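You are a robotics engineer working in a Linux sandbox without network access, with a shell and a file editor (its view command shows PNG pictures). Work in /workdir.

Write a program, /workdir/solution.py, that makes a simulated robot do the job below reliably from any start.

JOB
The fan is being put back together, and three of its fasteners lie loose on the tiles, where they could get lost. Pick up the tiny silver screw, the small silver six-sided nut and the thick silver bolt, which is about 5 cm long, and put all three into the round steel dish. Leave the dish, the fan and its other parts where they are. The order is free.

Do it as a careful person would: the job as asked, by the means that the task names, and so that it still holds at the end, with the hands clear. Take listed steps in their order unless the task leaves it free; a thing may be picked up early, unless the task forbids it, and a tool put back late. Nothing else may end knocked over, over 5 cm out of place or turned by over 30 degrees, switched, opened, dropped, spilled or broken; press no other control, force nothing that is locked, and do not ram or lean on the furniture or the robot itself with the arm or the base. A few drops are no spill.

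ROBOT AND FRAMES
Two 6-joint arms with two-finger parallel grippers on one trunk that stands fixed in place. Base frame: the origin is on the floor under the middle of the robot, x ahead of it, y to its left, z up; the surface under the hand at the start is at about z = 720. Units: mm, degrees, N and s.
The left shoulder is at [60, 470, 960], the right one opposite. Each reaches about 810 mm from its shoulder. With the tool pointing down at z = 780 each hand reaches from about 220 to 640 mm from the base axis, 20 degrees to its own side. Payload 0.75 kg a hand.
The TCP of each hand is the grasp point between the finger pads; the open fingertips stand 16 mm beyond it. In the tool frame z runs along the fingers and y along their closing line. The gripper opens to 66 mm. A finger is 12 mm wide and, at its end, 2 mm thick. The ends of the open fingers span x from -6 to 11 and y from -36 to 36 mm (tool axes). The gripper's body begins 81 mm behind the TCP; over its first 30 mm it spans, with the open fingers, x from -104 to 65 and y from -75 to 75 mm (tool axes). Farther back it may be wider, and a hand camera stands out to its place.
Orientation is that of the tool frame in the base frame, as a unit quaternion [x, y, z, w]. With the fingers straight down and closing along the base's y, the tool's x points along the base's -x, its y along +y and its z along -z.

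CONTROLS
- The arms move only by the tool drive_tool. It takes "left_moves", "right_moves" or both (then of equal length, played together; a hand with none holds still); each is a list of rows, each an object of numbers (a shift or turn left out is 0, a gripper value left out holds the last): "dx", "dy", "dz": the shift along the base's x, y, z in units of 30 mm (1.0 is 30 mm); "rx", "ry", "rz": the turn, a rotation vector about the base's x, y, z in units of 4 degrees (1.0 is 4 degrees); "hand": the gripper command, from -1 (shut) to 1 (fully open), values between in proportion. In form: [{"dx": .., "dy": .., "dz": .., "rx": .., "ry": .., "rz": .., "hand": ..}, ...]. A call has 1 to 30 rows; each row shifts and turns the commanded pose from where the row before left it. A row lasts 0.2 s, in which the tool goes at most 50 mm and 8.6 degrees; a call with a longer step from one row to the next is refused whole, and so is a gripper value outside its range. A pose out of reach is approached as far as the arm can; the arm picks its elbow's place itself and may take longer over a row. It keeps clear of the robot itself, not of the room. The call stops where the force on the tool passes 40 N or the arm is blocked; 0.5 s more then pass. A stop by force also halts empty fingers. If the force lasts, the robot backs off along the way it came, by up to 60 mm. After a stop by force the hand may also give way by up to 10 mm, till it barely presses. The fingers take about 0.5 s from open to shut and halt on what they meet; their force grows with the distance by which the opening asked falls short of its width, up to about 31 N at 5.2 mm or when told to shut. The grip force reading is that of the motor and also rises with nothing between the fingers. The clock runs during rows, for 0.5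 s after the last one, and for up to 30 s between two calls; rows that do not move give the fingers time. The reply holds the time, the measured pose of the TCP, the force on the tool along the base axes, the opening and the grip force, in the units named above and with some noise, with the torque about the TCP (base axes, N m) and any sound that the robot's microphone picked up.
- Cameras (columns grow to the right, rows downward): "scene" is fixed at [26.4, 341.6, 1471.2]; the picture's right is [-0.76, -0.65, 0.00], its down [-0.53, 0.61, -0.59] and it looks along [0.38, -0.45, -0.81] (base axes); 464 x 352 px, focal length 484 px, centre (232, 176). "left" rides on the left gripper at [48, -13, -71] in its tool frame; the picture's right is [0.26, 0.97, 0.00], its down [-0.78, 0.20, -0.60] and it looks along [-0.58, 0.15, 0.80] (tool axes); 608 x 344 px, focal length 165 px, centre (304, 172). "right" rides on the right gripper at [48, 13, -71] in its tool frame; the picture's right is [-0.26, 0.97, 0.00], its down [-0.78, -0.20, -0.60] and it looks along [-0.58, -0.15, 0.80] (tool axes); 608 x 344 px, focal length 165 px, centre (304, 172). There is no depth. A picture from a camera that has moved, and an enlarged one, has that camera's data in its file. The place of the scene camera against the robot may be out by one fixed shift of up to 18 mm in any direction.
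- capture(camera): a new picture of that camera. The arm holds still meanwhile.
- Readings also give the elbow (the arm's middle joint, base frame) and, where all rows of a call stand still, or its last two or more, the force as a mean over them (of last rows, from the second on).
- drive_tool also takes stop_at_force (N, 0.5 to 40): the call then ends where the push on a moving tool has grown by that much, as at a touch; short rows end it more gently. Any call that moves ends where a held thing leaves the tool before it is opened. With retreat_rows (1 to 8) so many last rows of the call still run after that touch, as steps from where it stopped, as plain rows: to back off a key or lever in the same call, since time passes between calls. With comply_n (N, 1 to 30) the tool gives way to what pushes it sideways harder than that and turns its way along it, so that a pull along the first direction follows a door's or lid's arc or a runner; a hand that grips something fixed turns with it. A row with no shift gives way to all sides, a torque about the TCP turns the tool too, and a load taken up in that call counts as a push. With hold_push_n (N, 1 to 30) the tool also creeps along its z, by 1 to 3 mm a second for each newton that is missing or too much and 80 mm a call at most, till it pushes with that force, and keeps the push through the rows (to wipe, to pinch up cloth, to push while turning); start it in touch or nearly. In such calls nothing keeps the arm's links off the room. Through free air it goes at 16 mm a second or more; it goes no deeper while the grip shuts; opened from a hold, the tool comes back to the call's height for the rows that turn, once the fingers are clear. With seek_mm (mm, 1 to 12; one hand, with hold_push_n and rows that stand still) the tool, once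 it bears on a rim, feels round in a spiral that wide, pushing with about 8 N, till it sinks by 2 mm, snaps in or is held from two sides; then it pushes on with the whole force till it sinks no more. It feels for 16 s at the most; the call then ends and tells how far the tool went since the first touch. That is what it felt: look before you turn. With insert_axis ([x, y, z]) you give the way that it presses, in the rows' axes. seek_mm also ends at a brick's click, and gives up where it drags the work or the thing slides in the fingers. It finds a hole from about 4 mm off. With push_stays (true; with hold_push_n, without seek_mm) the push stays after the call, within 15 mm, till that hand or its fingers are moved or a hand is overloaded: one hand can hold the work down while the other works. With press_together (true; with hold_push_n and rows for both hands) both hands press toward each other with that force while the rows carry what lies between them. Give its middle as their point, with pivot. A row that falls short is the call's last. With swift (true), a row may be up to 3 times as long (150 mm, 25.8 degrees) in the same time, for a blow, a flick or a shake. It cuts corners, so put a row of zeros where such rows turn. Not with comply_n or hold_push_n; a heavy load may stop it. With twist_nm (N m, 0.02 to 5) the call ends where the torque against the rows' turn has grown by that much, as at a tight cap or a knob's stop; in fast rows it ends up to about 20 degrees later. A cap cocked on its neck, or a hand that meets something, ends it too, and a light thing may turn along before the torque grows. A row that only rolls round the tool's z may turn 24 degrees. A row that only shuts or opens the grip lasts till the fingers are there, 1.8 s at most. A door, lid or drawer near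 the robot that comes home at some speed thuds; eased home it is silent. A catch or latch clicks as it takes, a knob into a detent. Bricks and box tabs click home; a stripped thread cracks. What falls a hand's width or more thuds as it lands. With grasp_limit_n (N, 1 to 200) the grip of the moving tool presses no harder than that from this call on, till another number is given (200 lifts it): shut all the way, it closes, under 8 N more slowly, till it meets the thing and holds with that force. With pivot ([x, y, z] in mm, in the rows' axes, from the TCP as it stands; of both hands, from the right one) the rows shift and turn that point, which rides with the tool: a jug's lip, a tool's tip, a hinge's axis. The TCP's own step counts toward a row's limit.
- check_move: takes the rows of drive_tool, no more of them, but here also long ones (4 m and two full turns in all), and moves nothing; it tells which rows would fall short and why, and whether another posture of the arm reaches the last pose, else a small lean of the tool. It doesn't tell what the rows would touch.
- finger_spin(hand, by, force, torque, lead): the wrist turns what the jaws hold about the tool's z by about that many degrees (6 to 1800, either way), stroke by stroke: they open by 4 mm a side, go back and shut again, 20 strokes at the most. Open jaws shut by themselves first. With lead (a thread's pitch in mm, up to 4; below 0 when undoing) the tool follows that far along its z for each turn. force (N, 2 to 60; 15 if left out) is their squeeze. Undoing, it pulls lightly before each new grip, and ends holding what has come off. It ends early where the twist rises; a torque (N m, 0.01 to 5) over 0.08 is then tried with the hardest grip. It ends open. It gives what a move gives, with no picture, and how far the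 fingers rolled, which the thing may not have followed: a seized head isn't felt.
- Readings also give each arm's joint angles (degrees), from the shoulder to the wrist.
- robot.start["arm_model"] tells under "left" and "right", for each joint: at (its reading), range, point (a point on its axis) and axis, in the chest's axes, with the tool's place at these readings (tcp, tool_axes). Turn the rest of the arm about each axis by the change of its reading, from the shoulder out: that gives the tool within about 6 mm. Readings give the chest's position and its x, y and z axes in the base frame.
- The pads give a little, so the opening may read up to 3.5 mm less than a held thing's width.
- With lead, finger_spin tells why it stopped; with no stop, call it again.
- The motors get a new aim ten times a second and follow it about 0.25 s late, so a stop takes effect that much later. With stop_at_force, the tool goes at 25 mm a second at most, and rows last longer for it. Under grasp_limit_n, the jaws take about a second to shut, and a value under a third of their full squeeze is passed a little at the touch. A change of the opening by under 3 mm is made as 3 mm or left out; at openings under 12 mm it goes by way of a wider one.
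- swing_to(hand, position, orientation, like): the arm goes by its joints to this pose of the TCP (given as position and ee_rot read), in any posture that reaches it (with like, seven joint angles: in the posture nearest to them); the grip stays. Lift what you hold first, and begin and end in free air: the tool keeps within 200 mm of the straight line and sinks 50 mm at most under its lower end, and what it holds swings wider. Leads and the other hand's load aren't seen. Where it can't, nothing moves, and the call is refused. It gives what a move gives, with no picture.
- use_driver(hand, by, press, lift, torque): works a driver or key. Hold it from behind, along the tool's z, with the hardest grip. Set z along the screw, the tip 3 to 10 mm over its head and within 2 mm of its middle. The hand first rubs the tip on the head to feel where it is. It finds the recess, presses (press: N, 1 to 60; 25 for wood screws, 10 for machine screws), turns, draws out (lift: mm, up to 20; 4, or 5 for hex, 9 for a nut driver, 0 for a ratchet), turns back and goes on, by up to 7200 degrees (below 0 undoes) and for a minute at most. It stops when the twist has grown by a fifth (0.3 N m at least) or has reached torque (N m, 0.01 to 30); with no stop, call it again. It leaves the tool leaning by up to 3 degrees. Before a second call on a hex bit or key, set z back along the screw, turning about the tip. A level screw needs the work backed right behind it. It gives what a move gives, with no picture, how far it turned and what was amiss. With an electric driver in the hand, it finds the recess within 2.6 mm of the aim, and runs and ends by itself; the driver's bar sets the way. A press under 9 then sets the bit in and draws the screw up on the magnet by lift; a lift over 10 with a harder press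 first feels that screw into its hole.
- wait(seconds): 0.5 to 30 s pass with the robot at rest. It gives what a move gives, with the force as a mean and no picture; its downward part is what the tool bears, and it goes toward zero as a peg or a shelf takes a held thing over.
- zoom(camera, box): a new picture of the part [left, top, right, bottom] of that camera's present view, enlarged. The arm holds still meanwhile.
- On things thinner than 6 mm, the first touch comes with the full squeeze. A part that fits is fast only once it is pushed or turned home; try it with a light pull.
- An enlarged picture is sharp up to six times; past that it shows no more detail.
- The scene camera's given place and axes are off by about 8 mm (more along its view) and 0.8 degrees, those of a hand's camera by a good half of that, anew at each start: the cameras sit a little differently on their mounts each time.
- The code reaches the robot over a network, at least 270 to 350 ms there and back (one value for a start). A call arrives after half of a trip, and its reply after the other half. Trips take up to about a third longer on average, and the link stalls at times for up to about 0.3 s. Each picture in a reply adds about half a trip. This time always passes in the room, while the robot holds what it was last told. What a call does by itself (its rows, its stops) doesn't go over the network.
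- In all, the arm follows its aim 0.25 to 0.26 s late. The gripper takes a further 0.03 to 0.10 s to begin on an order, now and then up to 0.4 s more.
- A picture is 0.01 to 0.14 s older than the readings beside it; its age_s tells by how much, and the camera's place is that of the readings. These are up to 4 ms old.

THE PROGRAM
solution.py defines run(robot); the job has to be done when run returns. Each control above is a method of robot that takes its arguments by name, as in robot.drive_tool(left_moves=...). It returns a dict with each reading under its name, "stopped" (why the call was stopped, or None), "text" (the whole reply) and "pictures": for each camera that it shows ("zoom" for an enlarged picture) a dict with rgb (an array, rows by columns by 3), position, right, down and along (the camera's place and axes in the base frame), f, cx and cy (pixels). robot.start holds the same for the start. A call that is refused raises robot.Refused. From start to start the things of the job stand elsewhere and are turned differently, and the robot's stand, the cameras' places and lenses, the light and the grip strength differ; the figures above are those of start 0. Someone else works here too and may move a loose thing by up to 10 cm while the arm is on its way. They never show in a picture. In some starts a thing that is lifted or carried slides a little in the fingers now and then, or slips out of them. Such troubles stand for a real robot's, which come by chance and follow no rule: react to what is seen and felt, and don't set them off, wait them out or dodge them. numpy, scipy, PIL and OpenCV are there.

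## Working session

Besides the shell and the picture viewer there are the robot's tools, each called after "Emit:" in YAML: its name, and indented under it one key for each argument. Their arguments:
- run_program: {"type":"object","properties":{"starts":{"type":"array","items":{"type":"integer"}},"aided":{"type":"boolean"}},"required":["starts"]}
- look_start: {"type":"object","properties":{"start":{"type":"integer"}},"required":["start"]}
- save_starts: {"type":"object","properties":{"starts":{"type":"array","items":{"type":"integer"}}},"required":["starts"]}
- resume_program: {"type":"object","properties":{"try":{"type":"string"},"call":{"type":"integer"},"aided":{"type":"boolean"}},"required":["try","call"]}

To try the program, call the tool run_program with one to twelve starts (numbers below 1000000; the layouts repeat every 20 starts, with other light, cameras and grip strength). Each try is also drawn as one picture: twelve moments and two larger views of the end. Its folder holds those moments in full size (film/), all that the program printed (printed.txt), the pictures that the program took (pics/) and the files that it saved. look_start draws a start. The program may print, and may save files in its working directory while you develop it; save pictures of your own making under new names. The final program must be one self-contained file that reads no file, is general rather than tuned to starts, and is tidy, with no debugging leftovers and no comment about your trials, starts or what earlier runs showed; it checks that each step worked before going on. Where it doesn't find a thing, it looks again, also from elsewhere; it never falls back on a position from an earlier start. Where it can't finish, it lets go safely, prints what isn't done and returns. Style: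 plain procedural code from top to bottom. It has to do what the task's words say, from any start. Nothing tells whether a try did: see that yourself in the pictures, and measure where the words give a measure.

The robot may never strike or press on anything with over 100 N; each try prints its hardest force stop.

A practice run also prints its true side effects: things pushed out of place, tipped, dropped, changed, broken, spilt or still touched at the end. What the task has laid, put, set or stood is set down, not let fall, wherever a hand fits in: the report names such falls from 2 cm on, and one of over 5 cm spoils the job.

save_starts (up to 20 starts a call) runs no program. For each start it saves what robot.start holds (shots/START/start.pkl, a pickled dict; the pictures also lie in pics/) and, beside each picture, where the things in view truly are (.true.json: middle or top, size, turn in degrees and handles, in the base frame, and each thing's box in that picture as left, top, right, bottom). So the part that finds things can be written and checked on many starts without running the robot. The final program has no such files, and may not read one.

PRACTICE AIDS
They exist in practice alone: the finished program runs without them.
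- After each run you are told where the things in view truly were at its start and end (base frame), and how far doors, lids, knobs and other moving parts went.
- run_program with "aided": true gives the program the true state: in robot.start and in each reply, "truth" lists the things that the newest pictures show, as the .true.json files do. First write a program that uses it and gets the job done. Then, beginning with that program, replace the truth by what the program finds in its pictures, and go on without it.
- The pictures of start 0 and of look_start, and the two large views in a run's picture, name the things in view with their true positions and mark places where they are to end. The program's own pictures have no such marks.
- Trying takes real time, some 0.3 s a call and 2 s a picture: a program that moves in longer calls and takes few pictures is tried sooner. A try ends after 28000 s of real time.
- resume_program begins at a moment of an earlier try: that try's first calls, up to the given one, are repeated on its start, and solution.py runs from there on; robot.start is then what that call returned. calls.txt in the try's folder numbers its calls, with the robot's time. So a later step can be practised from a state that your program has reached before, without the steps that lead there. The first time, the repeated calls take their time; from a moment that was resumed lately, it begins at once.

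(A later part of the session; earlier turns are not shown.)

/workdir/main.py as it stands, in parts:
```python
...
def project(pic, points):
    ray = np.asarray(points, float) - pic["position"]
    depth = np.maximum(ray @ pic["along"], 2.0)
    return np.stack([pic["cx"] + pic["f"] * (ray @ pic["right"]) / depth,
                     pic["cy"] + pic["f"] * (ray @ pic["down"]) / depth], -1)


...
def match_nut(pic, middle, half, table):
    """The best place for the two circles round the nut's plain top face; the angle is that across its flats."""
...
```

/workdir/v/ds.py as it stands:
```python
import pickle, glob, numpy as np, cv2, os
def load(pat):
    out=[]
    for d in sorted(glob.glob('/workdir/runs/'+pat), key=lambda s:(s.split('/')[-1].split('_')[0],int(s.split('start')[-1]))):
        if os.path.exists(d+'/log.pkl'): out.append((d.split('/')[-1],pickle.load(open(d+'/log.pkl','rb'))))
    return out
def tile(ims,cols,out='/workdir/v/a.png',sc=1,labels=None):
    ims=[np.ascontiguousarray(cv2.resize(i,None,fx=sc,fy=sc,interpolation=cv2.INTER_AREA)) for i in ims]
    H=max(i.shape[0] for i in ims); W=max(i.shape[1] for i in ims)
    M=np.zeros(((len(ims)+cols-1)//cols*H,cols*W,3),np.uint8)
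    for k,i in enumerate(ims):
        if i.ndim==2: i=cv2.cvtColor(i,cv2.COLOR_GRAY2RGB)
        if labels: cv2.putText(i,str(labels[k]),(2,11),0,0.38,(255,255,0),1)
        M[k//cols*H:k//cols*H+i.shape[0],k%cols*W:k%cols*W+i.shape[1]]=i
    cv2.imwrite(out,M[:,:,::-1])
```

Emit:
run_program:
  starts: [1,2,3,4,5,6,7,8,9,10]
  aided: true

```text
start 1: the program ran to its end; ended at 267 s after 181 calls; force stops 1, the hardest at 40 N; side effects: none; picture: runs/008_start1/film.png
truly, at the start (base frame, mm): steel parts dish middle [372.0, -25.0, 741.0], turned 85.0 degrees; pivot nut middle [464.0, 184.0, 723.0], turned 173.0 degrees; pivot bolt middle [413.0, -150.0, 725.0], turned -90.0 degrees
truly, at the end (base frame, mm): steel parts dish middle [372.0, -25.0, 741.0], turned 85.0 degrees; pivot nut middle [344.0, -6.0, 737.0], turned 121.0 degrees; pivot bolt middle [388.0, -44.0, 739.0], turned -87.0 degrees
truly, parts that move: fan rotor turns from 0 (shut) to 360 (open) degrees: 0 at the start, 0 to 0 on the way, 0 at the end
the fingers missed the nut
placed: ['nut', 'bolt', 'screw']

start 2: the program ran to its end; ended at 189 s after 132 calls; force stops 1, the hardest at 40 N; side effects: none; picture: runs/008_start2/film.png
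truly, at the start (base frame, mm): steel parts dish middle [310.0, -10.0, 741.0], turned -108.0 degrees; pivot nut middle [529.0, 360.0, 723.0], turned 6.0 degrees; pivot bolt middle [363.0, -150.0, 725.0], turned -90.0 degrees; speed knob middle [576.0, 50.0, 737.0], turned -50.0 degrees; cross-head screwdriver middle [725.0, -144.0, 733.0], turned 93.0 degrees; mains cord middle [700.0, -180.0, 731.0]
truly, at the end (base frame, mm): plate screw middle [336.0, 6.0, 737.0], turned -76.0 degrees; steel parts dish middle [310.0, -10.0, 741.0], turned -108.0 degrees; pivot nut middle [529.0, 360.0, 723.0], turned 6.0 degrees; pivot bolt middle [363.0, -150.0, 725.0], turned -90.0 degrees
truly, parts that move: fan rotor turns from 0 (shut) to 360 (open) degrees: 0 at the start, 0 to 0 on the way, 0 at the end; swivel neck turns from -40 (shut) to 40 (open) degrees: -24.6 at the start, -24.6 to -24.6 on the way, -24.6 at the end; fan base turns from -8 (shut) to 25 (open) degrees: 0 at the start, 0 to 0 on the way, 0 at the end
the left arm stopped: out of reach
the left arm stopped: out of reach
the left arm stopped: stopped in row 2 (left hand): the force on the tool passed its limit at 40 N (the readings are from after the stop); the commanded pose is now the measured one
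the left arm stopped: out of reach
the left arm stopped: out of reach
placed: ['screw', 'bolt']

start 3: the program ran to its end; ended at 235 s after 167 calls; force stops 0; side effects: none; picture: runs/008_start3/film.png
truly, at the start (base frame, mm): steel parts dish middle [317.0, -15.0, 741.0], turned -10.0 degrees; pivot nut middle [451.0, 186.0, 723.0], turned 98.0 degrees; pivot bolt middle [363.0, -150.0, 725.0], turned -90.0 degrees; speed knob middle [576.0, 50.0, 737.0], turned -50.0 degrees; cross-head screwdriver middle [725.0, -144.0, 733.0], turned 93.0 degrees; mains cord middle [700.0, -180.0, 731.0]; front guard middle [793.0, 129.0, 930.0], turned 18.0 degrees
truly, at the end (base frame, mm): plate screw middle [405.0, 160.0, 722.0], turned -90.0 degrees; steel parts dish middle [317.0, -15.0, 741.0], turned -10.0 degrees; pivot nut middle [336.0, 3.0, 737.0], turned 119.0 degrees; pivot bolt middle [292.0, -39.0, 739.0], turned -93.0 degrees
truly, parts that move: fan rotor turns from 0 (shut) to 360 (open) degrees: 0 at the start, 0 to 0 on the way, 0 at the end
the nut is not where it was seen
placed: ['nut', 'screw', 'bolt']

start 4: the program ran to its end; ended at 294 s after 201 calls; force stops 0; side effects: none; picture: runs/008_start4/film.png
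truly, at the start (base frame, mm): steel parts dish middle [373.0, -6.0, 741.0], turned -180.0 degrees; pivot nut middle [505.0, 237.0, 723.0], turned -1.0 degrees; pivot bolt middle [413.0, -100.0, 725.0], turned -90.0 degrees; speed knob middle [626.0, 100.0, 737.0], turned -50.0 degrees
truly, at the end (base frame, mm): plate screw middle [394.0, 9.0, 737.0], turned -103.0 degrees; steel parts dish middle [373.0, -6.0, 741.0], turned -180.0 degrees; pivot nut middle [347.0, 16.0, 737.0], turned -2.0 degrees; pivot bolt middle [376.0, -41.0, 739.0], turned -90.0 degrees
truly, parts that move: fan rotor turns from 0 (shut) to 360 (open) degrees: 0 at the start, 0 to 0 on the way, 0 at the end
placed: ['screw', 'nut', 'bolt']

start 5: the program ran to its end; ended at 243 s after 171 calls; force stops 0; side effects: none; picture: runs/008_start5/film.png
truly, at the start (base frame, mm): steel parts dish middle [422.0, 1.0, 741.0], turned 82.0 degrees; pivot nut middle [523.0, 314.0, 723.0], turned -27.0 degrees; pivot bolt middle [413.0, -150.0, 725.0], turned -90.0 degrees; speed knob middle [626.0, 50.0, 737.0], turned -50.0 degrees
truly, at the end (base frame, mm): plate screw middle [426.0, 30.0, 737.0], turned -80.0 degrees; steel parts dish middle [422.0, 1.0, 741.0], turned 82.0 degrees; pivot nut middle [523.0, 314.0, 723.0], turned -27.0 degrees; pivot bolt middle [414.0, -36.0, 740.0], turned -89.0 degrees
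truly, parts that move: fan rotor turns from 0 (shut) to 360 (open) degrees: 0 at the start, 0 to 0 on the way, 0 at the end; swivel neck turns from -40 (shut) to 40 (open) degrees: -24.6 at the start, -24.6 to -24.6 on the way, -24.6 at the end; fan base turns from -8 (shut) to 25 (open) degrees: 0 at the start, 0 to 0 on the way, 0 at the end
the left arm stopped: out of reach
the left arm stopped: out of reach
the left arm stopped: out of reach
the left arm stopped: out of reach
the left arm stopped: out of reach
placed: ['screw', 'bolt']

start 6: the program ran to its end; ended at 366 s after 258 calls; force stops 0; side effects: none; picture: runs/008_start6/film.png
truly, at the start (base frame, mm): steel parts dish middle [353.0, -27.0, 741.0], turned 158.0 degrees; pivot nut middle [395.0, 371.0, 723.0], turned -30.0 degrees; pivot bolt middle [363.0, -150.0, 725.0], turned -90.0 degrees; speed knob middle [576.0, 50.0, 737.0], turned -50.0 degrees; front guard middle [793.0, 129.0, 930.0], turned 18.0 degrees
truly, at the end (base frame, mm): plate screw middle [348.0, 3.0, 737.0], turned -76.0 degrees; steel parts dish middle [353.0, -27.0, 741.0], turned 158.0 degrees; pivot nut middle [395.0, 371.0, 723.0], turned -30.0 degrees; pivot bolt middle [348.0, -62.0, 740.0], turned -90.0 degrees
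truly, parts that move: fan rotor turns from 0 (shut) to 360 (open) degrees: 0 at the start, 0 to 0 on the way, 0 at the end; fan base turns from -8 (shut) to 25 (open) degrees: 0 at the start, 0 to 0 on the way, 0 at the end; swivel neck turns from -40 (shut) to 40 (open) degrees: -24.6 at the start, -24.6 to -24.6 on the way, -24.6 at the end; clamp screw turns from 0 (shut) to 1440 (open) degrees: 720 at the start, 720 to 720 on the way, 720 at the end
the nut is not where it was seen
the nut is not where it was seen
the nut is not where it was seen
the nut is not where it was seen
the nut is not where it was seen
the dish is not where it was seen
placed: ['screw', 'bolt']

start 7: the program ran to its end; ended at 213 s after 152 calls; force stops 0; side effects: none; picture: runs/008_start7/film.png
truly, at the start (base frame, mm): steel parts dish middle [386.0, -75.0, 741.0], turned 16.0 degrees; pivot nut middle [434.0, 168.0, 723.0], turned 100.0 degrees; pivot bolt middle [413.0, -200.0, 725.0], turned -90.0 degrees
truly, at the end (base frame, mm): steel parts dish middle [386.0, -75.0, 741.0], turned 16.0 degrees; pivot nut middle [368.0, -43.0, 737.0], turned 59.0 degrees; pivot bolt middle [390.0, -108.0, 740.0], turned -87.0 degrees
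truly, parts that move: fan rotor turns from 0 (shut) to 360 (open) degrees: 0 at the start, 0 to 0 on the way, 0 at the end
placed: ['nut', 'bolt', 'screw']

start 8: the program ran to its end; ended at 178 s after 127 calls; force stops 0; side effects: none; picture: runs/008_start8/film.png
truly, at the start (base frame, mm): steel parts dish middle [366.0, -33.0, 741.0], turned -101.0 degrees; pivot nut middle [449.0, 240.0, 723.0], turned 27.0 degrees; pivot bolt middle [413.0, -200.0, 725.0], turned -90.0 degrees; speed knob middle [626.0, 0.0, 737.0], turned -50.0 degrees
truly, at the end (base frame, mm): plate screw middle [343.0, -29.0, 737.0], turned -109.0 degrees; steel parts dish middle [366.0, -33.0, 741.0], turned -101.0 degrees; pivot nut middle [366.0, 2.0, 737.0], turned 14.0 degrees; pivot bolt middle [413.0, -200.0, 725.0], turned -90.0 degrees
truly, parts that move: fan rotor turns from 0 (shut) to 360 (open) degrees: 0 at the start, 0 to 0 on the way, 0 at the end
placed: ['nut', 'screw', 'bolt']

start 9: the program ran to its end; ended at 251 s after 172 calls; force stops 0; side effects: none; picture: runs/008_start9/film.png
truly, at the start (base frame, mm): steel parts dish middle [377.0, 45.0, 741.0], turned 123.0 degrees; pivot nut middle [435.0, 260.0, 723.0], turned 129.0 degrees; pivot bolt middle [363.0, -100.0, 725.0], turned -90.0 degrees; speed knob middle [576.0, 100.0, 737.0], turned -50.0 degrees; front guard middle [793.0, 179.0, 930.0], turned 18.0 degrees; fan rotor middle [815.0, 178.0, 899.0], turned to 0.0 degrees (shut 0.0, open 360.0)
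truly, at the end (base frame, mm): plate screw middle [405.0, 210.0, 722.0], turned -90.0 degrees; steel parts dish middle [377.0, 45.0, 741.0], turned 123.0 degrees; pivot nut middle [397.0, 44.0, 737.0], turned 118.0 degrees; pivot bolt middle [355.0, 8.0, 740.0], turned 101.0 degrees; speed knob middle [576.0, 100.0, 737.0], turned -50.0 degrees
truly, parts that move: fan rotor turns from 0 (shut) to 360 (open) degrees: 0 at the start, 0 to 0 on the way, 0 at the end
the nut is not where it was seen
placed: ['nut', 'bolt', 'screw']

start 10: the program ran to its end; ended at 94 s after 57 calls; force stops 0; side effects: pivot nut is still touched; pivot nut does not stay where it was left; picture: runs/008_start10/film.png
truly, at the start (base frame, mm): steel parts dish middle [304.0, -21.0, 741.0], turned 171.0 degrees; pivot nut middle [444.0, 262.0, 723.0], turned -175.0 degrees; pivot bolt middle [363.0, -200.0, 725.0], turned -90.0 degrees; speed knob middle [576.0, 0.0, 737.0], turned -50.0 degrees; cross-head screwdriver middle [725.0, -194.0, 733.0], turned 93.0 degrees
truly, at the end (base frame, mm): plate screw middle [405.0, 110.0, 722.0], turned -90.0 degrees; steel parts dish middle [304.0, -21.0, 741.0], turned 171.0 degrees; pivot nut middle [493.0, 18.0, 751.0], turned 151.0 degrees; pivot bolt middle [363.0, -200.0, 725.0], turned -90.0 degrees; speed knob middle [576.0, 0.0, 737.0], turned -50.0 degrees; cross-head screwdriver middle [725.0, -194.0, 733.0], turned 93.0 degrees; mains cord middle [700.0, -230.0, 731.0]; front guard middle [793.0, 79.0, 930.0], turned 18.0 degrees; fan rotor middle [815.0, 78.0, 899.0], turned to 0.0 degrees (shut 0.0, open 360.0); speed pull cord middle [837.0, -216.0, 739.0]
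truly, parts that move: fan rotor turns from 0 (shut) to 360 (open) degrees: 0 at the start, 0 to 0 on the way, 0 at the end; swivel neck turns from -40 (shut) to 40 (open) degrees: -24.6 at the start, -24.6 to -24.6 on the way, -24.6 at the end
the left arm stopped: out of reach
Traceback (most recent call last):
  File "/workdir/main.py", line 638, in run
    put_in_dish(rig, hand, kind, table)
    ~~~~~~~~~~~^^^^^^^^^^^^^^^^^^^^^^^^
  File "/workdir/dev.py", line 41, in g
    try: r=f(*a,**k)
           ~^^^^^^^^
  File "/workdir/main.py", line 608, in put_in_dish
    drive(rig, hand, [at_height(plan_release(rig, hand, kind), table + CARRY_HEIGHT)], step=25.0)
    ~~~~~^^^^^^^^^^^^^^^^^^^^^^^^^^^^^^^^^^^^^^^^^^^^^^^^^^^^^^^^^^^^^^^^^^^^^^^^^^^^^^^^^^^^^^^^
  File "/workdir/main.py", line 337, in drive
    raise RuntimeError(f"the {hand} arm stopped: {rig.now['stopped'] or 'out of reach'}")
RuntimeError: the left arm stopped: out of reach

During handling of the above exception, another exception occurred:

Traceback (most recent call last):
  File "/workdir/dev.py", line 63, in run
    try: m.run(p)
         ~~~~~^^^
  File "/workdir/main.py", line 643, in run
    set_down(rig, hand, TABLE_Z)
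    ~~~~~~~~^^^^^^^^^^^^^^^^^^^^
  File "/workdir/dev.py", line 41, in g
    try: r=f(*a,**k)
           ~^^^^^^^^
  File "/workdir/main.py", line 597, in set_down
    touch_down(rig, hand, floor)
    ~~~~~~~~~~^^^^^^^^^^^^^^^^^^
  File "/workdir/dev.py", line 41, in g
    try: r=f(*a,**k)
           ~^^^^^^^^
  File "/workdir/main.py", line 378, in touch_down
    drive(rig, hand, [at_height(rig.aim[hand], rig.aim[hand][2] - max(height - floor - 13, 3))], step=8.0, rest=1)
    ~~~~~^^^^^^^^^^^^^^^^^^^^^^^^^^^^^^^^^^^^^^^^^^^^^^^^^^^^^^^^^^^^^^^^^^^^^^^^^^^^^^^^^^^^^^^^^^^^^^^^^^^^^^^^^
  File "/workdir/main.py", line 337, in drive
    raise RuntimeError(f"the {hand} arm stopped: {rig.now['stopped'] or 'out of reach'}")
RuntimeError: the left arm stopped: out of reach
```

```bash
cd /workdir/runs && f(){ grep -v "z aim\|set_gap\|find_specks\|miss \|touch_down" $1/trace.txt | cut -c1-${2:-170}; }; f 008_start2 330 | sed -n 1,200p | grep -v -- "-> {}" | head -70
```

```text
  0   0.0 truth {dish:[310. -10. 741.], nut:[529. 360. 723.], bolt:[ 363. -150.  725.]}
  0   0.0 > calibrate (left)
  2   1.1   fit_mount (pic) -> ([-1.5 -1.   2.5], 0.76)  
  2   1.1 > calibrate (right)
  4   3.6   fit_mount (pic) -> ([-1.2 -0.5  0.8], 0.76)  
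  4   3.6 > search ((nut, screw, bolt), [400.   0.])
  6   9.7   travel (left, [391.9 110.  940.    0.   13.    0. ]) -> None  
  8  11.1   match_dish (pic, [430. 110.], 200) -> (0.28, [542.4   3.6])  
  8  11.1   > scan (left, [430. 110.])
 10  11.1     find_fasteners (pic, [389.8 138.8], 42, 720.00) -> {screw:0.89@[394. 138.]/177}  
 18  11.1   scan  -> {screw:0.89@[394. 138.]/177}  [6.9s]
 20  29.6   travel (right, [ 391.9 -110.   940.     0.    13.     0. ]) -> None  
 22  30.9   match_dish (pic, [ 430. -110.], 200) -> (0.38, [331.1 -42.6])  
 22  30.9   > scan (right, [ 430. -110.])
 24  30.9     find_fasteners (pic, [ 388.8 -167.8], 42, 720.00) -> {bolt:0.71@[ 373.5 -170.5]/2}  
 26  30.9     find_fasteners (pic, [577.8  59.8], 42, 720.00) -> {screw:0.66@[580.5  64. ]/248}  
 30  30.9   scan  -> {bolt:0.71@[ 373.5 -170.5]/2, screw:0.66@[580.5  64. ]/248}  [5.4s]
 32  46.4   travel (left, [315. 110. 940.   0.   0.   0.]) -> None  
 34  47.8   match_dish (pic, [300. 110.], 200) -> (0.81, [307.5 -41.4])  
 34  47.8   > scan (left, [300. 110.])
 36  47.8     find_fasteners (pic, [388.2 140.2], 42, 720.00) -> {screw:0.86@[392. 140.]/177}  
 41  47.8   scan  -> {screw:0.86@[392. 140.]/177}  [5.0s]
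 43  62.3   travel (right, [ 315. -110.  940.    0.    0.    0.]) -> None  
 45  63.5   match_dish (pic, [ 300. -110.], 200) -> (0.70, [304.5 -29.1])  
 45  63.5   > scan (right, [ 300. -110.])
 47  63.5     find_fasteners (pic, [ 350.8 -162.8], 42, 720.00) -> {bolt:0.65@[ 370. -158.]/16}  
 50  63.5     find_fasteners (pic, [ 236.2 -132.8], 42, 720.00) -> {screw:0.67@[ 224.  -152.5]/107}  
 50  63.5   scan  -> {bolt:0.65@[ 370. -158.]/16, screw:0.67@[ 224.  -152.5]/107}  [3.4s]
 52  75.7   travel (left, [462.8 110.  940.    0.   26.    0. ]) -> None  
 54  77.0   match_dish (pic, [560. 110.], 200) -> (0.18, [536.  232.9])  
 54  77.0   > scan (left, [560. 110.])
 56  77.0     find_fasteners (pic, [597.8  23.8], 42, 720.00) -> {nut:0.42@[596.1  23.6]/-11}  
 57  77.0     find_fasteners (pic, [624.8 177.8], 42, 720.00) -> {bolt:0.58@[625. 195.]/74}  
 58  77.0     find_fasteners (pic, [581.8  61.8], 42, 720.00) -> {screw:0.63@[597.   24.5]/321}  
 60  77.0     find_fasteners (pic, [631.2 144.8], 42, 720.00) -> {screw:0.73@[621. 178.]/342}  
 61  77.0     find_fasteners (pic, [637.8 223.8], 42, 720.00) -> {bolt:0.52@[628. 205.]/74}  
 64  77.0   scan  -> {nut:0.42@[596.1  23.6]/-11, bolt:0.58@[625. 195.]/74, screw:0.73@[621. 178.]/342}  [6.3s]
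 64  77.0 > search ((nut), [400.   0.])
 64  77.0 > hover (left, nut)
 64  77.0   plan_grasp (left, nut) -> [-41.6  25.    0. ]  
 65  92.0   STOP time: 92.0 | left_position: [584.6, 30.0, 899.4] | left_ee_rot: [0.327, 0.916, -0.086, 0.217] | left_ft_force: [-18.8, 15.6, 8.6] | left_ft_torque: [-0.08, -0.27, 0.07] | left_finger_gap: 66.1 | left_grip_force: 0.1 | left_joint angles: [39.8, 65.7, 0.0, 15.1,
 65  92.0   !! travel the left arm stopped: out of reach
 65  92.0   !! hover the left arm stopped: out of reach
 65  92.0 PRINT the left arm stopped: out of reach
 65  92.0 > search ((nut), [586.4  28.1])
 65  92.0 > hover (left, nut)
 65  92.0   plan_grasp (left, nut) -> [-41.6  25.    0. ]  
 66  93.2   STOP time: 93.2 | left_position: [584.9, 29.7, 914.9] | left_ee_rot: [0.327, 0.913, -0.089, 0.226] | left_ft_force: [-25.6, 21.4, 13.2] | left_ft_torque: [-0.25, -0.27, 0.03] | left_finger_gap: 66.1 | left_grip_force: 0.0 | left_joint angles: [39.8, 64.3, 0.0, 15.3
 66  93.2   !! travel the left arm stopped: out of reach
 66  93.2   !! hover the left arm stopped: out of reach
 66  93.2 PRINT the left arm stopped: out of reach
 66  93.2 > search ((nut), [586.9  27.7])
 66  93.2 > hover (left, nut)
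 66  93.2   plan_grasp (left, nut) -> [-41.6  25.    0. ]  
 67  94.5   STOP time: 94.5 | left_position: [584.5, 30.1, 918.6] | left_ee_rot: [0.329, 0.912, -0.09, 0.227] | left_ft_force: [-1.9, 2.4, 0.9] | left_ft_torque: [-0.06, -0.28, -0.01] | left_finger_gap: 66.1 | left_grip_force: 0.1 | left_joint angles: [39.7, 63.4, 0.0, 16.3, 0
 67  94.5   !! travel the left arm stopped: stopped in row 2 (left hand): the force on the tool passed its limit at 40 N (the readings are from after the stop); the commanded pose is now the measured one
 67  94.5   !! hover the left arm stopped: stopped in row 2 (left hand): the force on the tool passed its limit at 40 N (the readings are from after the stop); the commanded pose is now the measured one
 67  94.5 PRINT the left arm stopped: stopped in row 2 (left hand): the force on the tool passed its limit at 40 N (the readings are from after the stop); the commanded pose is now the measured one
 67  94.5 > search ((nut), [586.5  28.1])
 67  94.5 > hover (left, nut)
 67  94.5   plan_grasp (left, nut) -> [-41.6  25.    0. ]  
 68  95.7   STOP time: 95.7 | left_position: [583.5, 30.9, 914.0] | left_ee_rot: [0.331, 0.913, -0.087, 0.221] | left_ft_force: [-25.0, 19.8, -0.1] | left_ft_torque: [-0.16, -0.1, -0.01] | left_finger_gap: 66.1 | left_grip_force: 0.0 | left_joint angles: [39.7, 64.0, 0.0, 15.8
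 68  95.7   !! travel the left arm stopped: out of reach
 68  95.7   !! hover the left arm stopped: out of reach
 68  95.7 PRINT the left arm stopped: out of reach
 68  95.7 > search ((nut), [585.4  29. ])
 68  95.7 > hover (left, nut)
 68  95.7   plan_grasp (left, nut) -> [-41.6  25.    0. ]  
 69  97.1   STOP time: 97.1 | left_position: [584.8, 30.1, 917.4] | left_ee_rot: [0.333, 0.911, -0.09, 0.227] | left_ft_force: [-24.2, 20.4, 2.1] | left_ft_torque: [-0.24, -0.04, 0.0] | left_finger_gap: 66.1 | left_grip_force: 0.0 | left_joint angles: [39.7, 63.6, 0.0, 16.1, 0
 69  97.1   !! travel the left arm stopped: out of reach
```

```bash
cd /workdir/runs && grep -h "STOP" 008_*/trace.txt | cut -c1-200; python3 - <<'EOF'
import sys; sys.path.insert(0,'/workdir/v')
from ds import *
for n,L in load('008_start2')+load('008_start10')+load('008_start1'):
    k=0
    for e in L:
        if e['tag']=='move' and ('out of reach' in e['rep']['text'] or e['rep']['stopped']) and k<2:
            k+=1; print(n,e['n'],e['aim'].round(),e['stack']); print(e['rep']['text'][:1200])
EOF
```

```text
 51  77.1   STOP time: 77.1 | left_position: [465.6, 186.5, 736.4] | left_ee_rot: [-0.616, 0.787, 0.009, 0.006] | left_ft_force: [-2.6, 2.0, -0.5] | left_mean force: [-10.44, 8.19, 17.13] | left_ft_to
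 56  91.2   STOP time: 91.2 | left_position: [495.3, 14.2, 805.1] | left_ee_rot: [0.279, 0.958, -0.024, 0.07] | left_ft_force: [-19.4, 21.2, 1.2] | left_ft_torque: [-0.11, -0.33, 0.05] | left_finger_g
 57  93.5     STOP time: 93.5 | left_position: [494.9, 14.3, 763.8] | left_ee_rot: [0.28, 0.957, -0.027, 0.074] | left_ft_force: [5.2, -5.1, 4.6] | left_ft_torque: [0.34, 0.21, -0.01] | left_finger_ga
 65  92.0   STOP time: 92.0 | left_position: [584.6, 30.0, 899.4] | left_ee_rot: [0.327, 0.916, -0.086, 0.217] | left_ft_force: [-18.8, 15.6, 8.6] | left_ft_torque: [-0.08, -0.27, 0.07] | left_finger_
 66  93.2   STOP time: 93.2 | left_position: [584.9, 29.7, 914.9] | left_ee_rot: [0.327, 0.913, -0.089, 0.226] | left_ft_force: [-25.6, 21.4, 13.2] | left_ft_torque: [-0.25, -0.27, 0.03] | left_finger
 67  94.5   STOP time: 94.5 | left_position: [584.5, 30.1, 918.6] | left_ee_rot: [0.329, 0.912, -0.09, 0.227] | left_ft_force: [-1.9, 2.4, 0.9] | left_ft_torque: [-0.06, -0.28, -0.01] | left_finger_ga
 68  95.7   STOP time: 95.7 | left_position: [583.5, 30.9, 914.0] | left_ee_rot: [0.331, 0.913, -0.087, 0.221] | left_ft_force: [-25.0, 19.8, -0.1] | left_ft_torque: [-0.16, -0.1, -0.01] | left_finger
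 69  97.1   STOP time: 97.1 | left_position: [584.8, 30.1, 917.4] | left_ee_rot: [0.333, 0.911, -0.09, 0.227] | left_ft_force: [-24.2, 20.4, 2.1] | left_ft_torque: [-0.24, -0.04, 0.0] | left_finger_ga
 59  84.8   STOP time: 84.8 | left_position: [610.3, 58.9, 884.4] | left_ee_rot: [0.475, 0.849, -0.031, 0.232] | left_ft_force: [-16.6, 11.7, 0.2] | left_ft_torque: [-0.12, -0.32, 0.01] | left_finger_
 60  85.9   STOP time: 85.9 | left_position: [611.7, 58.8, 883.5] | left_ee_rot: [0.478, 0.846, -0.03, 0.233] | left_ft_force: [-7.4, 4.4, 2.7] | left_ft_torque: [-0.15, -0.35, 0.05] | left_finger_gap
 61  87.1   STOP time: 87.1 | left_position: [612.2, 59.2, 882.8] | left_ee_rot: [0.482, 0.844, -0.033, 0.232] | left_ft_force: [-5.6, 3.8, 3.6] | left_ft_torque: [0.12, 0.38, 0.01] | left_finger_gap:
 62  88.2   STOP time: 88.2 | left_position: [612.8, 59.0, 883.1] | left_ee_rot: [0.486, 0.842, -0.033, 0.234] | left_ft_force: [-4.5, 2.5, 3.9] | left_ft_torque: [0.34, 0.29, 0.04] | left_finger_gap:
 63  89.4   STOP time: 89.4 | left_position: [613.0, 58.9, 881.9] | left_ee_rot: [0.489, 0.84, -0.032, 0.233] | left_ft_force: [-5.4, 3.0, 4.1] | left_ft_torque: [0.07, 0.06, 0.07] | left_finger_gap: 
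008_start2 65 [596.  24. 855. -42.  25.   0.] ['hover']
time: 92.0
left_position: [584.6, 30.0, 899.4]
left_ee_rot: [0.327, 0.916, -0.086, 0.217]
left_ft_force: [-18.8, 15.6, 8.6]
left_ft_torque: [-0.08, -0.27, 0.07]
left_finger_gap: 66.1
left_grip_force: 0.1
left_joint angles: [39.8, 65.7, 0.0, 15.1, 0.7, 72.3, 0.4]
left_elbow: [289.0, 279.1, 1029.0]
left hand out of reach, approached as far as the arm can: row 7 (row 7: joint 2 at its end (1 is at the shoulder); short by 11.0 mm and 2.0 degrees)
right_position: [313.6, -339.9, 991.2]
right_ee_rot: [0.002, 1.0, 0.004, -0.003]
right_ft_force: [4.9, 3.1, -1.7]
right_ft_torque: [0.0, -0.13, -0.05]
right_finger_gap: 66.1
right_grip_force: 0.0
right_joint angles: [26.7, -12.2, 0.0, 116.7, 0.6, 75.6, 26.7]
right_elbow: [55.1, -472.1, 1266.0]
left joints allow a turn about the tool's z of: [170.0, -170.0]
chest position: [0.1, 0.1, 959.9]
chest axes: [[1.0, 0.0, -0.0001], [0.0, 1.0, 0.0], [0.0001, 0.0, 1.0]]
008_start2 66 [596.  24. 855. -42.  25.   0.] ['hover']
time: 93.2
left_position: [584.9, 29.7, 914.9]
left_ee_rot: [0.327, 0.913, -0.089, 0.226]
left_ft_force: [-25.6, 21.4, 13.2]
left_ft_torque: [-0.25, -0.27, 0.03]
left_finger_gap: 66.1
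left_grip_force: 0.0
left_joint angles: [39.8, 64.3, 0.0, 15.3, 0.7, 72.4, 0.4]
left_elbow: [288.0, 281.0, 1037.0]
left hand out of reach, approached as far as the arm can: row 1 (row 1: joint 2 at its end (1 is at the shoulder); short by 27.0 mm and 3.0 degrees)
right_position: [313.6, -339.9, 991.2]
right_ee_rot: [0.002, 1.0, 0.004, -0.003]
right_ft_force: [4.3, 2.1, -1.4]
right_ft_torque: [0.0, -0.14, 0.0]
right_finger_gap: 66.1
right_grip_force: 0.1
right_joint angles: [26.7, -12.3, 0.0, 116.7, 0.6, 75.6, 26.7]
right_elbow: [55.1, -472.1, 1266.0]
left joints allow a turn about the tool's z of: [170.0, -170.0]
chest position: [0.1, 0.1, 959.9]
chest axes: [[1.0, 0.0, 0.0], [0.0, 1.0, 0.0], [0.0, 0.0, 1.0]]
008_start10 56 [ 535. -188.  792.  -60.   15.    0.] ['put_in_dish']
time: 91.2
left_position: [495.3, 14.2, 805.1]
left_ee_rot: [0.279, 0.958, -0.024, 0.07]
left_ft_force: [-19.4, 21.2, 1.2]
left_ft_torque: [-0.11, -0.33, 0.05]
left_finger_gap: 12.2
left_grip_force: 33.2
left_joint angles: [46.8, 69.2, 0.0, 22.5, -1.7, 80.1, 14.5]
left_elbow: [265.9, 249.9, 1011.0]
left hand out of reach, approached as far as the arm can: row 11 (row 11: joint 2 at its end (1 is at the shoulder); short by 10.0 mm and 1.0 degrees)
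right_position: [310.6, -340.9, 987.8]
right_ee_rot: [0.0, 1.0, 0.003, -0.002]
right_ft_force: [-3.5, -1.0, -5.1]
right_ft_torque: [0.13, -0.31, 0.01]
right_finger_gap: 65.9
right_grip_force: 0.1
right_joint angles: [26.9, -12.6, 0.0, 117.7, 0.6, 75.0, 26.7]
right_elbow: [52.9, -473.0, 1266.0]
left joints allow a turn about the tool's z of: [190.0, -160.0]
chest position: [0.0, 0.1, 960.0]
chest axes: [[1.0, 0.0, 0.0], [0.0, 1.0, 0.0], [0.0, 0.0, 1.0]]
008_start10 57 [494.  15. 733. -32.   8.  -0.] ['set_down', 'touch_down']
time: 93.5
left_position: [494.9, 14.3, 763.8]
left_ee_rot: [0.28, 0.957, -0.027, 0.074]
left_ft_force: [5.2, -5.1, 4.6]
left_ft_torque: [0.34, 0.21, -0.01]
left_finger_gap: 12.2
left_grip_force: 32.9
left_joint angles: [46.9, 70.1, 0.0, 28.4, -1.7, 72.6, 14.5]
left_elbow: [267.1, 249.1, 1005.9]
left hand out of reach, approached as far as the arm can: row 7 (row 7: joint 2 at its end (1 is at the shoulder); short by 8.0 mm and 0.0 degrees)
right_position: [310.7, -340.9, 988.2]
right_ee_rot: [0.0, 1.0, 0.003, -0.002]
right_ft_force: [-3.7, -1.6, -3.9]
right_ft_torque: [0.14, -0.32, -0.01]
right_finger_gap: 65.9
right_grip_force: 0.1
right_joint angles: [26.9, -12.6, 0.0, 117.7, 0.6, 75.1, 26.7]
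right_elbow: [52.9, -473.0, 1266.0]
left joints allow a turn about the tool's z of: [190.0, -160.0]
chest position: [0.0, 0.1, 960.0]
chest axes: [[1.0, 0.0, 0.0], [0.0, 1.0, 0.0], [0.0, 0.0, 1.0]]
008_start1 51 [469. 181. 713.  77.   0.   0.] ['pick_up']
time: 77.1
left_position: [465.6, 186.5, 736.4]
left_ee_rot: [-0.616, 0.787, 0.009, 0.006]
left_ft_force: [-2.6, 2.0, -0.5]
left_mean force: [-10.44, 8.19, 17.13]
left_ft_torque: [-0.31, -0.33, 0.05]
left_finger_gap: 18.9
left_grip_force: 0.2
left_joint angles: [35.3, 47.3, 0.0, 80.5, -1.1, 53.0, 112.1]
left_elbow: [273.1, 319.0, 1120.0]
right_position: [308.6, -341.0, 989.5]
right_ee_rot: [0.001, 1.0, 0.005, -0.003]
right_ft_force: [4.2, 2.8, 3.1]
right_mean force: [2.1, 1.47, -0.7]
right_ft_torque: [-0.21, 0.4, -0.04]
right_finger_gap: 66.0
right_grip_force: 0.1
right_joint angles: [26.9, -13.0, 0.0, 117.8, 0.8, 75.3, 26.7]
right_elbow: [51.0, -474.1, 1266.1]
left joints allow a turn about the tool's z of: [280.0, -60.0]
chest position: [0.1, 0.1, 960.1]
chest axes: [[1.0, 0.0, 0.0], [0.0, 1.0, 0.0], [0.0, 0.0, 1.0]]
stops so far: 1, the hardest at 40 N
stopped in row 1 (left hand): the force on the tool passed its limit at 40 N (the readings are from after the stop); the commanded pose is now the measured one
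```

```bash
cd /workdir/v && cat > st.py <<'EOF'
import sys; from ds import *
sys.path.insert(0,'/workdir'); import main as m
np.set_printoptions(precision=1,suppress=True,linewidth=200)
def pics(pat):
    for n,L in load(pat):
        T0=None
        for e in L:
            if e['tag']=='pic':
                if T0 is None and 'bolt' in e['T']: T0=e['T']['bolt']+[42,310,-3]
                if T0 is not None: e['T'].setdefault('screw',T0)
                e['run']=n
                yield e
def crop(p,at,z=724,half=40,step=0.33):
    g=np.arange(-half,half,step); X,Y=np.meshgrid(at[0]+g,at[1]+g,indexing='ij')
    uv=m.project(p,np.dstack([X,Y,np.full_like(X,z)])).astype(np.float32)-.5
    return cv2.remap(p['rgb'],uv[...,0],uv[...,1],cv2.INTER_LINEAR)
if __name__=='__main__':
    sc={}; ims=[];lab=[]
    for e in pics(sys.argv[1]):
        for name,a,r in e.get('calls',[]):
            if name=='find_fasteners':
                ctx=e['stack'][0] if e['stack'] else '-'
                for k,t in r.items():
                    ok=k in e['T'] and np.linalg.norm(t['at']-e['T'][k][:2])<(45 if ctx=='search' else 25)
                    sc.setdefault((ctx,k,ok),[]).append(int(t['score']*100))
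                    if not ok: ims.append(crop(e['pic'],t['at'],a[2]+4)); lab.append('%s %d %s %.2f %d,%d'%(e['run'][9:],e['n'],k,t['score'],*t['at']))
    for k in sorted(sc): print(k,sorted(sc[k]))
    if ims: tile(ims[:48],8,labels=lab,sc=0.8)
EOF
python3 st.py '008_*'; python3 - <<'EOF'
import sys; sys.path.insert(0,'/workdir/v')
from st import *
for e in pics('008_*'):
    for name,a,r in e.get('calls',[]):
        if name=='match_dish':
            d=np.linalg.norm(r[1]-e['T']['dish'][:2])
            if d>30 and r[0]>.25 or r[0]<.45 and d<30: print(e['run'][9:],e['n'],e['stack'][0][:5],'%.2f/%d'%(r[0],d),end=' | ')
EOF
```

```text
('hover', 'bolt', np.True_) [57, 60, 70, 72, 72, 72, 74, 76, 77, 78, 80, 80, 80, 84, 85, 88, 88, 90, 91, 92, 92, 93]
('hover', 'nut', np.True_) [39, 45, 47, 48, 49, 50, 55, 55, 55, 55, 56, 57, 58, 59, 64, 68, 69, 69, 71, 72, 73, 73, 74, 76, 76, 78, 84, 88, 92]
('hover', 'screw', np.False_) [62, 62, 65]
('hover', 'screw', np.True_) [75, 82, 83, 84, 85, 87, 87, 88, 88, 88, 88, 89, 89, 90, 90, 92, 92, 92, 93, 94, 95, 95]
('look_into_dish', 'bolt', np.False_) [45, 45, 45, 45, 45, 47, 48, 48]
('look_into_dish', 'bolt', np.True_) [45, 45, 46, 46, 47, 48, 49, 50, 50, 52, 52, 52, 54, 54, 54, 55, 55, 59, 60, 61, 61, 61, 62, 62, 67, 70, 72, 73, 74, 79, 80, 80, 87]
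('look_into_dish', 'nut', np.True_) [38, 41, 42, 42, 42, 43, 44, 44, 44, 45, 46, 46, 48, 49, 49, 50, 51, 51, 51, 52, 52, 52, 52, 52, 53, 53, 54, 54, 55, 55, 55, 56, 56, 56, 56, 57, 58, 58, 58, 60, 60, 60, 60, 61, 61, 62, 62, 62, 63, 64, 71]
('look_into_dish', 'screw', np.False_) [62, 63, 63, 64, 64, 64, 64, 65, 65, 66, 67, 68, 70, 71, 72, 76, 76]
('look_into_dish', 'screw', np.True_) [62, 64, 73, 79, 81, 81, 82, 82, 82, 83, 83, 83, 84, 85, 86, 86, 87, 87, 88]
('pick_up', 'bolt', np.True_) [52, 56, 62, 62, 63, 65, 66, 67]
('pick_up', 'nut', np.True_) [45, 47, 52, 54, 55, 57, 61, 62, 62, 71]
('pick_up', 'screw', np.False_) [64]
('pick_up', 'screw', np.True_) [79, 81, 81, 82, 83, 84, 85, 91, 93, 95]
('search', 'bolt', np.False_) [46, 47, 51, 57]
('search', 'bolt', np.True_) [47, 50, 52, 53, 53, 53, 54, 57, 57, 61, 64, 66, 69, 70, 72, 74, 76, 76, 76, 77, 78]
('search', 'nut', np.False_) [40, 41, 42, 42, 42, 43, 44, 45, 46, 48, 48, 52, 52]
('search', 'nut', np.True_) [51, 54, 67, 67, 71, 74, 78, 91, 92]
('search', 'screw', np.False_) [62, 63, 65, 67, 71, 72, 75, 76, 76, 76, 77, 77, 78, 81]
('search', 'screw', np.True_) [84, 84, 85, 85, 85, 85, 87, 87, 88, 88, 92, 92, 92, 92]
2 8 searc 0.28/232 | 2 22 searc 0.38/38 | 2 34 searc 0.81/31 | 2 73 hover 0.33/26 | 2 103 put_i 0.44/16 | 3 8 searc 0.34/233 | 3 22 searc 0.38/43 | 3 32 hover 0.32/16 | 3 41 searc 0.33/232 | 3 75 put_i 0.41/5 | 4 82 hover 0.38/18 | 6 8 searc 0.28/10 | 6 63 searc 0.29/221 | 6 77 hover 0.00/7 | 6 82 searc 0.29/221 | 6 96 hover 0.00/7 | 6 101 searc 0.30/219 | 6 115 hover 0.00/7 | 6 120 searc 0.29/222 | 6 134 hover 0.00/7 | 6 139 searc 0.28/221 | 6 153 hover 0.00/7 | 6 160 hover 0.36/4 | 6 180 put_i 0.40/1 | 6 182 put_i 0.33/1 | 7 23 hover 0.42/5 | 7 77 hover 0.34/15 | 7 100 put_i 0.39/5 | 8 24 hover 0.00/14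 | 8 76 hover 0.41/10 | 9 27 hover 0.26/49 | 9 36 searc 0.29/232 | 10 20 searc 0.33/253 | 10 28 searc 0.38/309 | 
```

View /workdir/v/a.png

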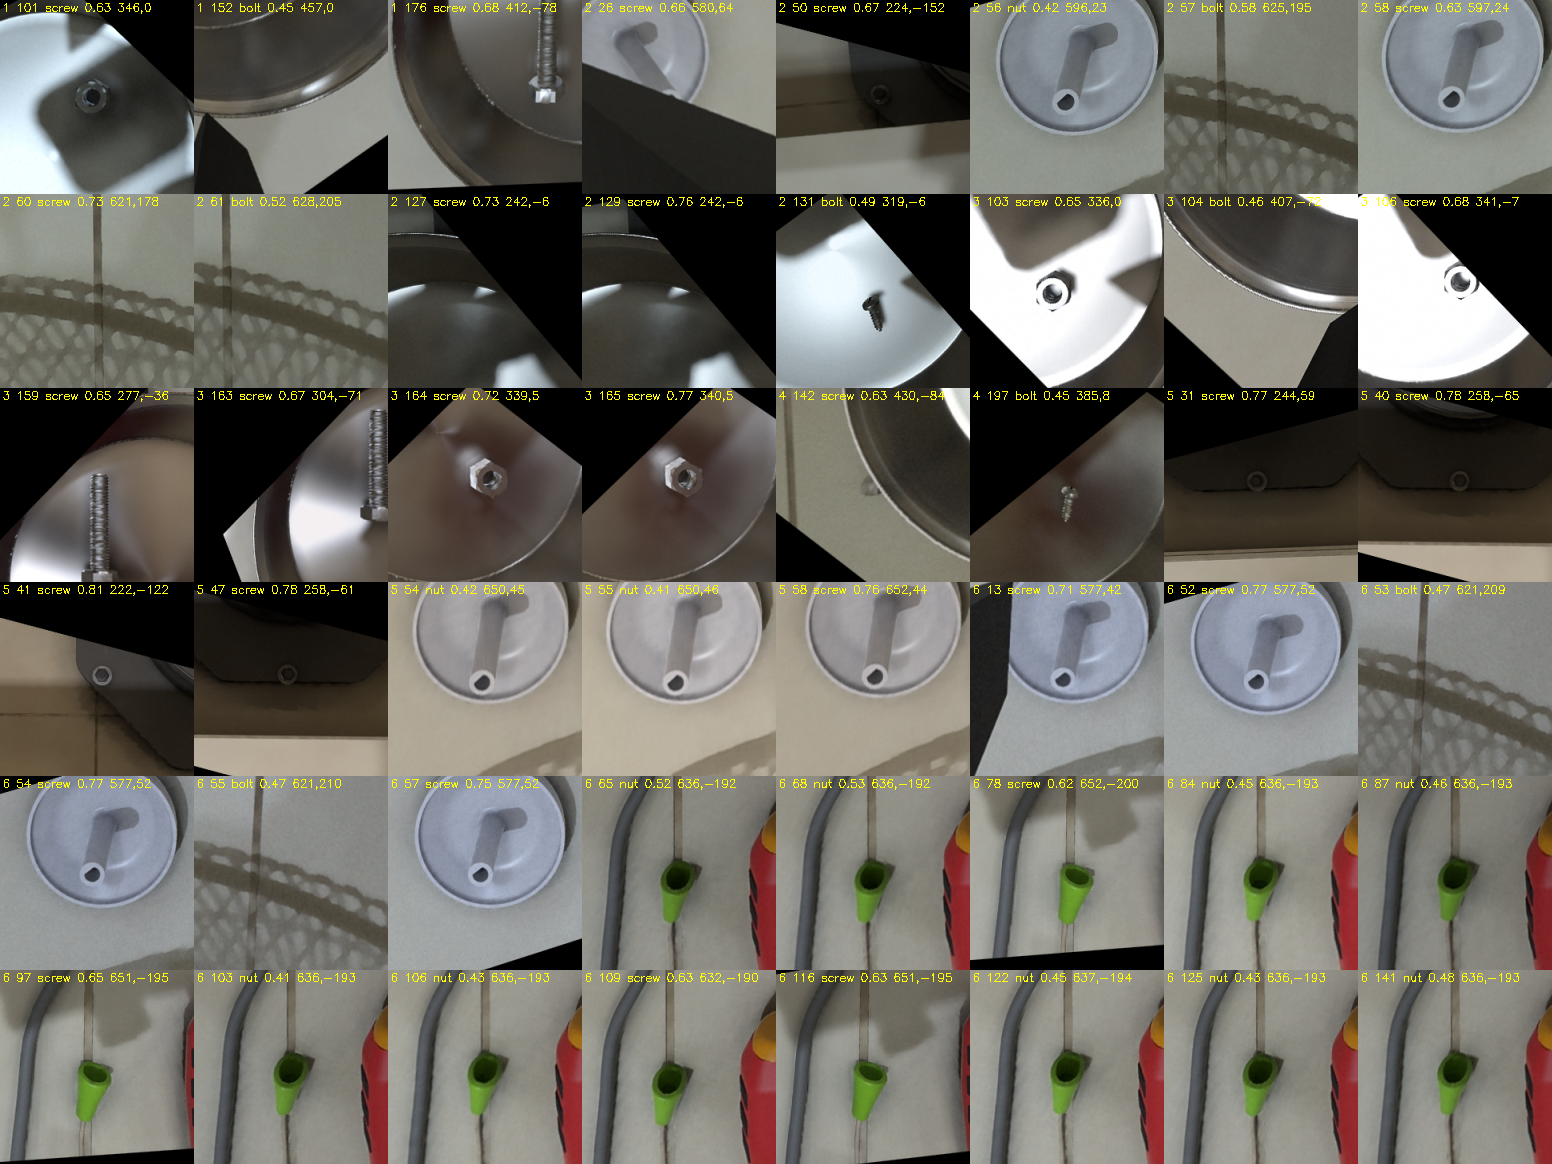

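```bash
cd /workdir/v && cat > mk.py <<'EOF'
# builds the set of close pictures
import sys; from st import *
E=[]
for pat in sys.argv[1:]:
  for e in pics(pat):
    for name,a,r in e.get('calls',[]):
        if name=='find_fasteners':
            E.append(dict(run=e['run'],n=e['n'],pic=e['pic'],args=a,T=e['T'],ctx=e['stack'][0] if e['stack'] else '-',old=r))
print(len(E)); pickle.dump(E,open('close.pkl','wb'))
EOF
python3 mk.py '008_*'; cat > g1.py <<'EOF'
from st import *
E=pickle.load(open('close.pkl','rb')); R=[]
for e in E:
    c=e['T'].get('nut'); mid,half,tab=e['args']
    if c is None or abs(c[2]-3-tab)>5 or np.abs(c[:2]-mid).max()>(45 if e['ctx']=='search' else 25): continue
    r=m.match_nut(e['pic'],mid,half,tab)
    R.append((r['score'],e,r))
R.sort(key=lambda x:x[0]); print(len(R))
R=R[:40]+R[40::8][:8]
tile([crop(e['pic'],r['at'] if s>.25 else e['T']['nut'],e['args'][2]+6.5,16,0.165) for s,e,r in R],8,labels=['%s %d %.2f %s'%(e['run'][9:],e['n'],s,e['ctx'][:4]) for s,e,r in R])
EOF
python3 g1.py
```

```text
458
73
```

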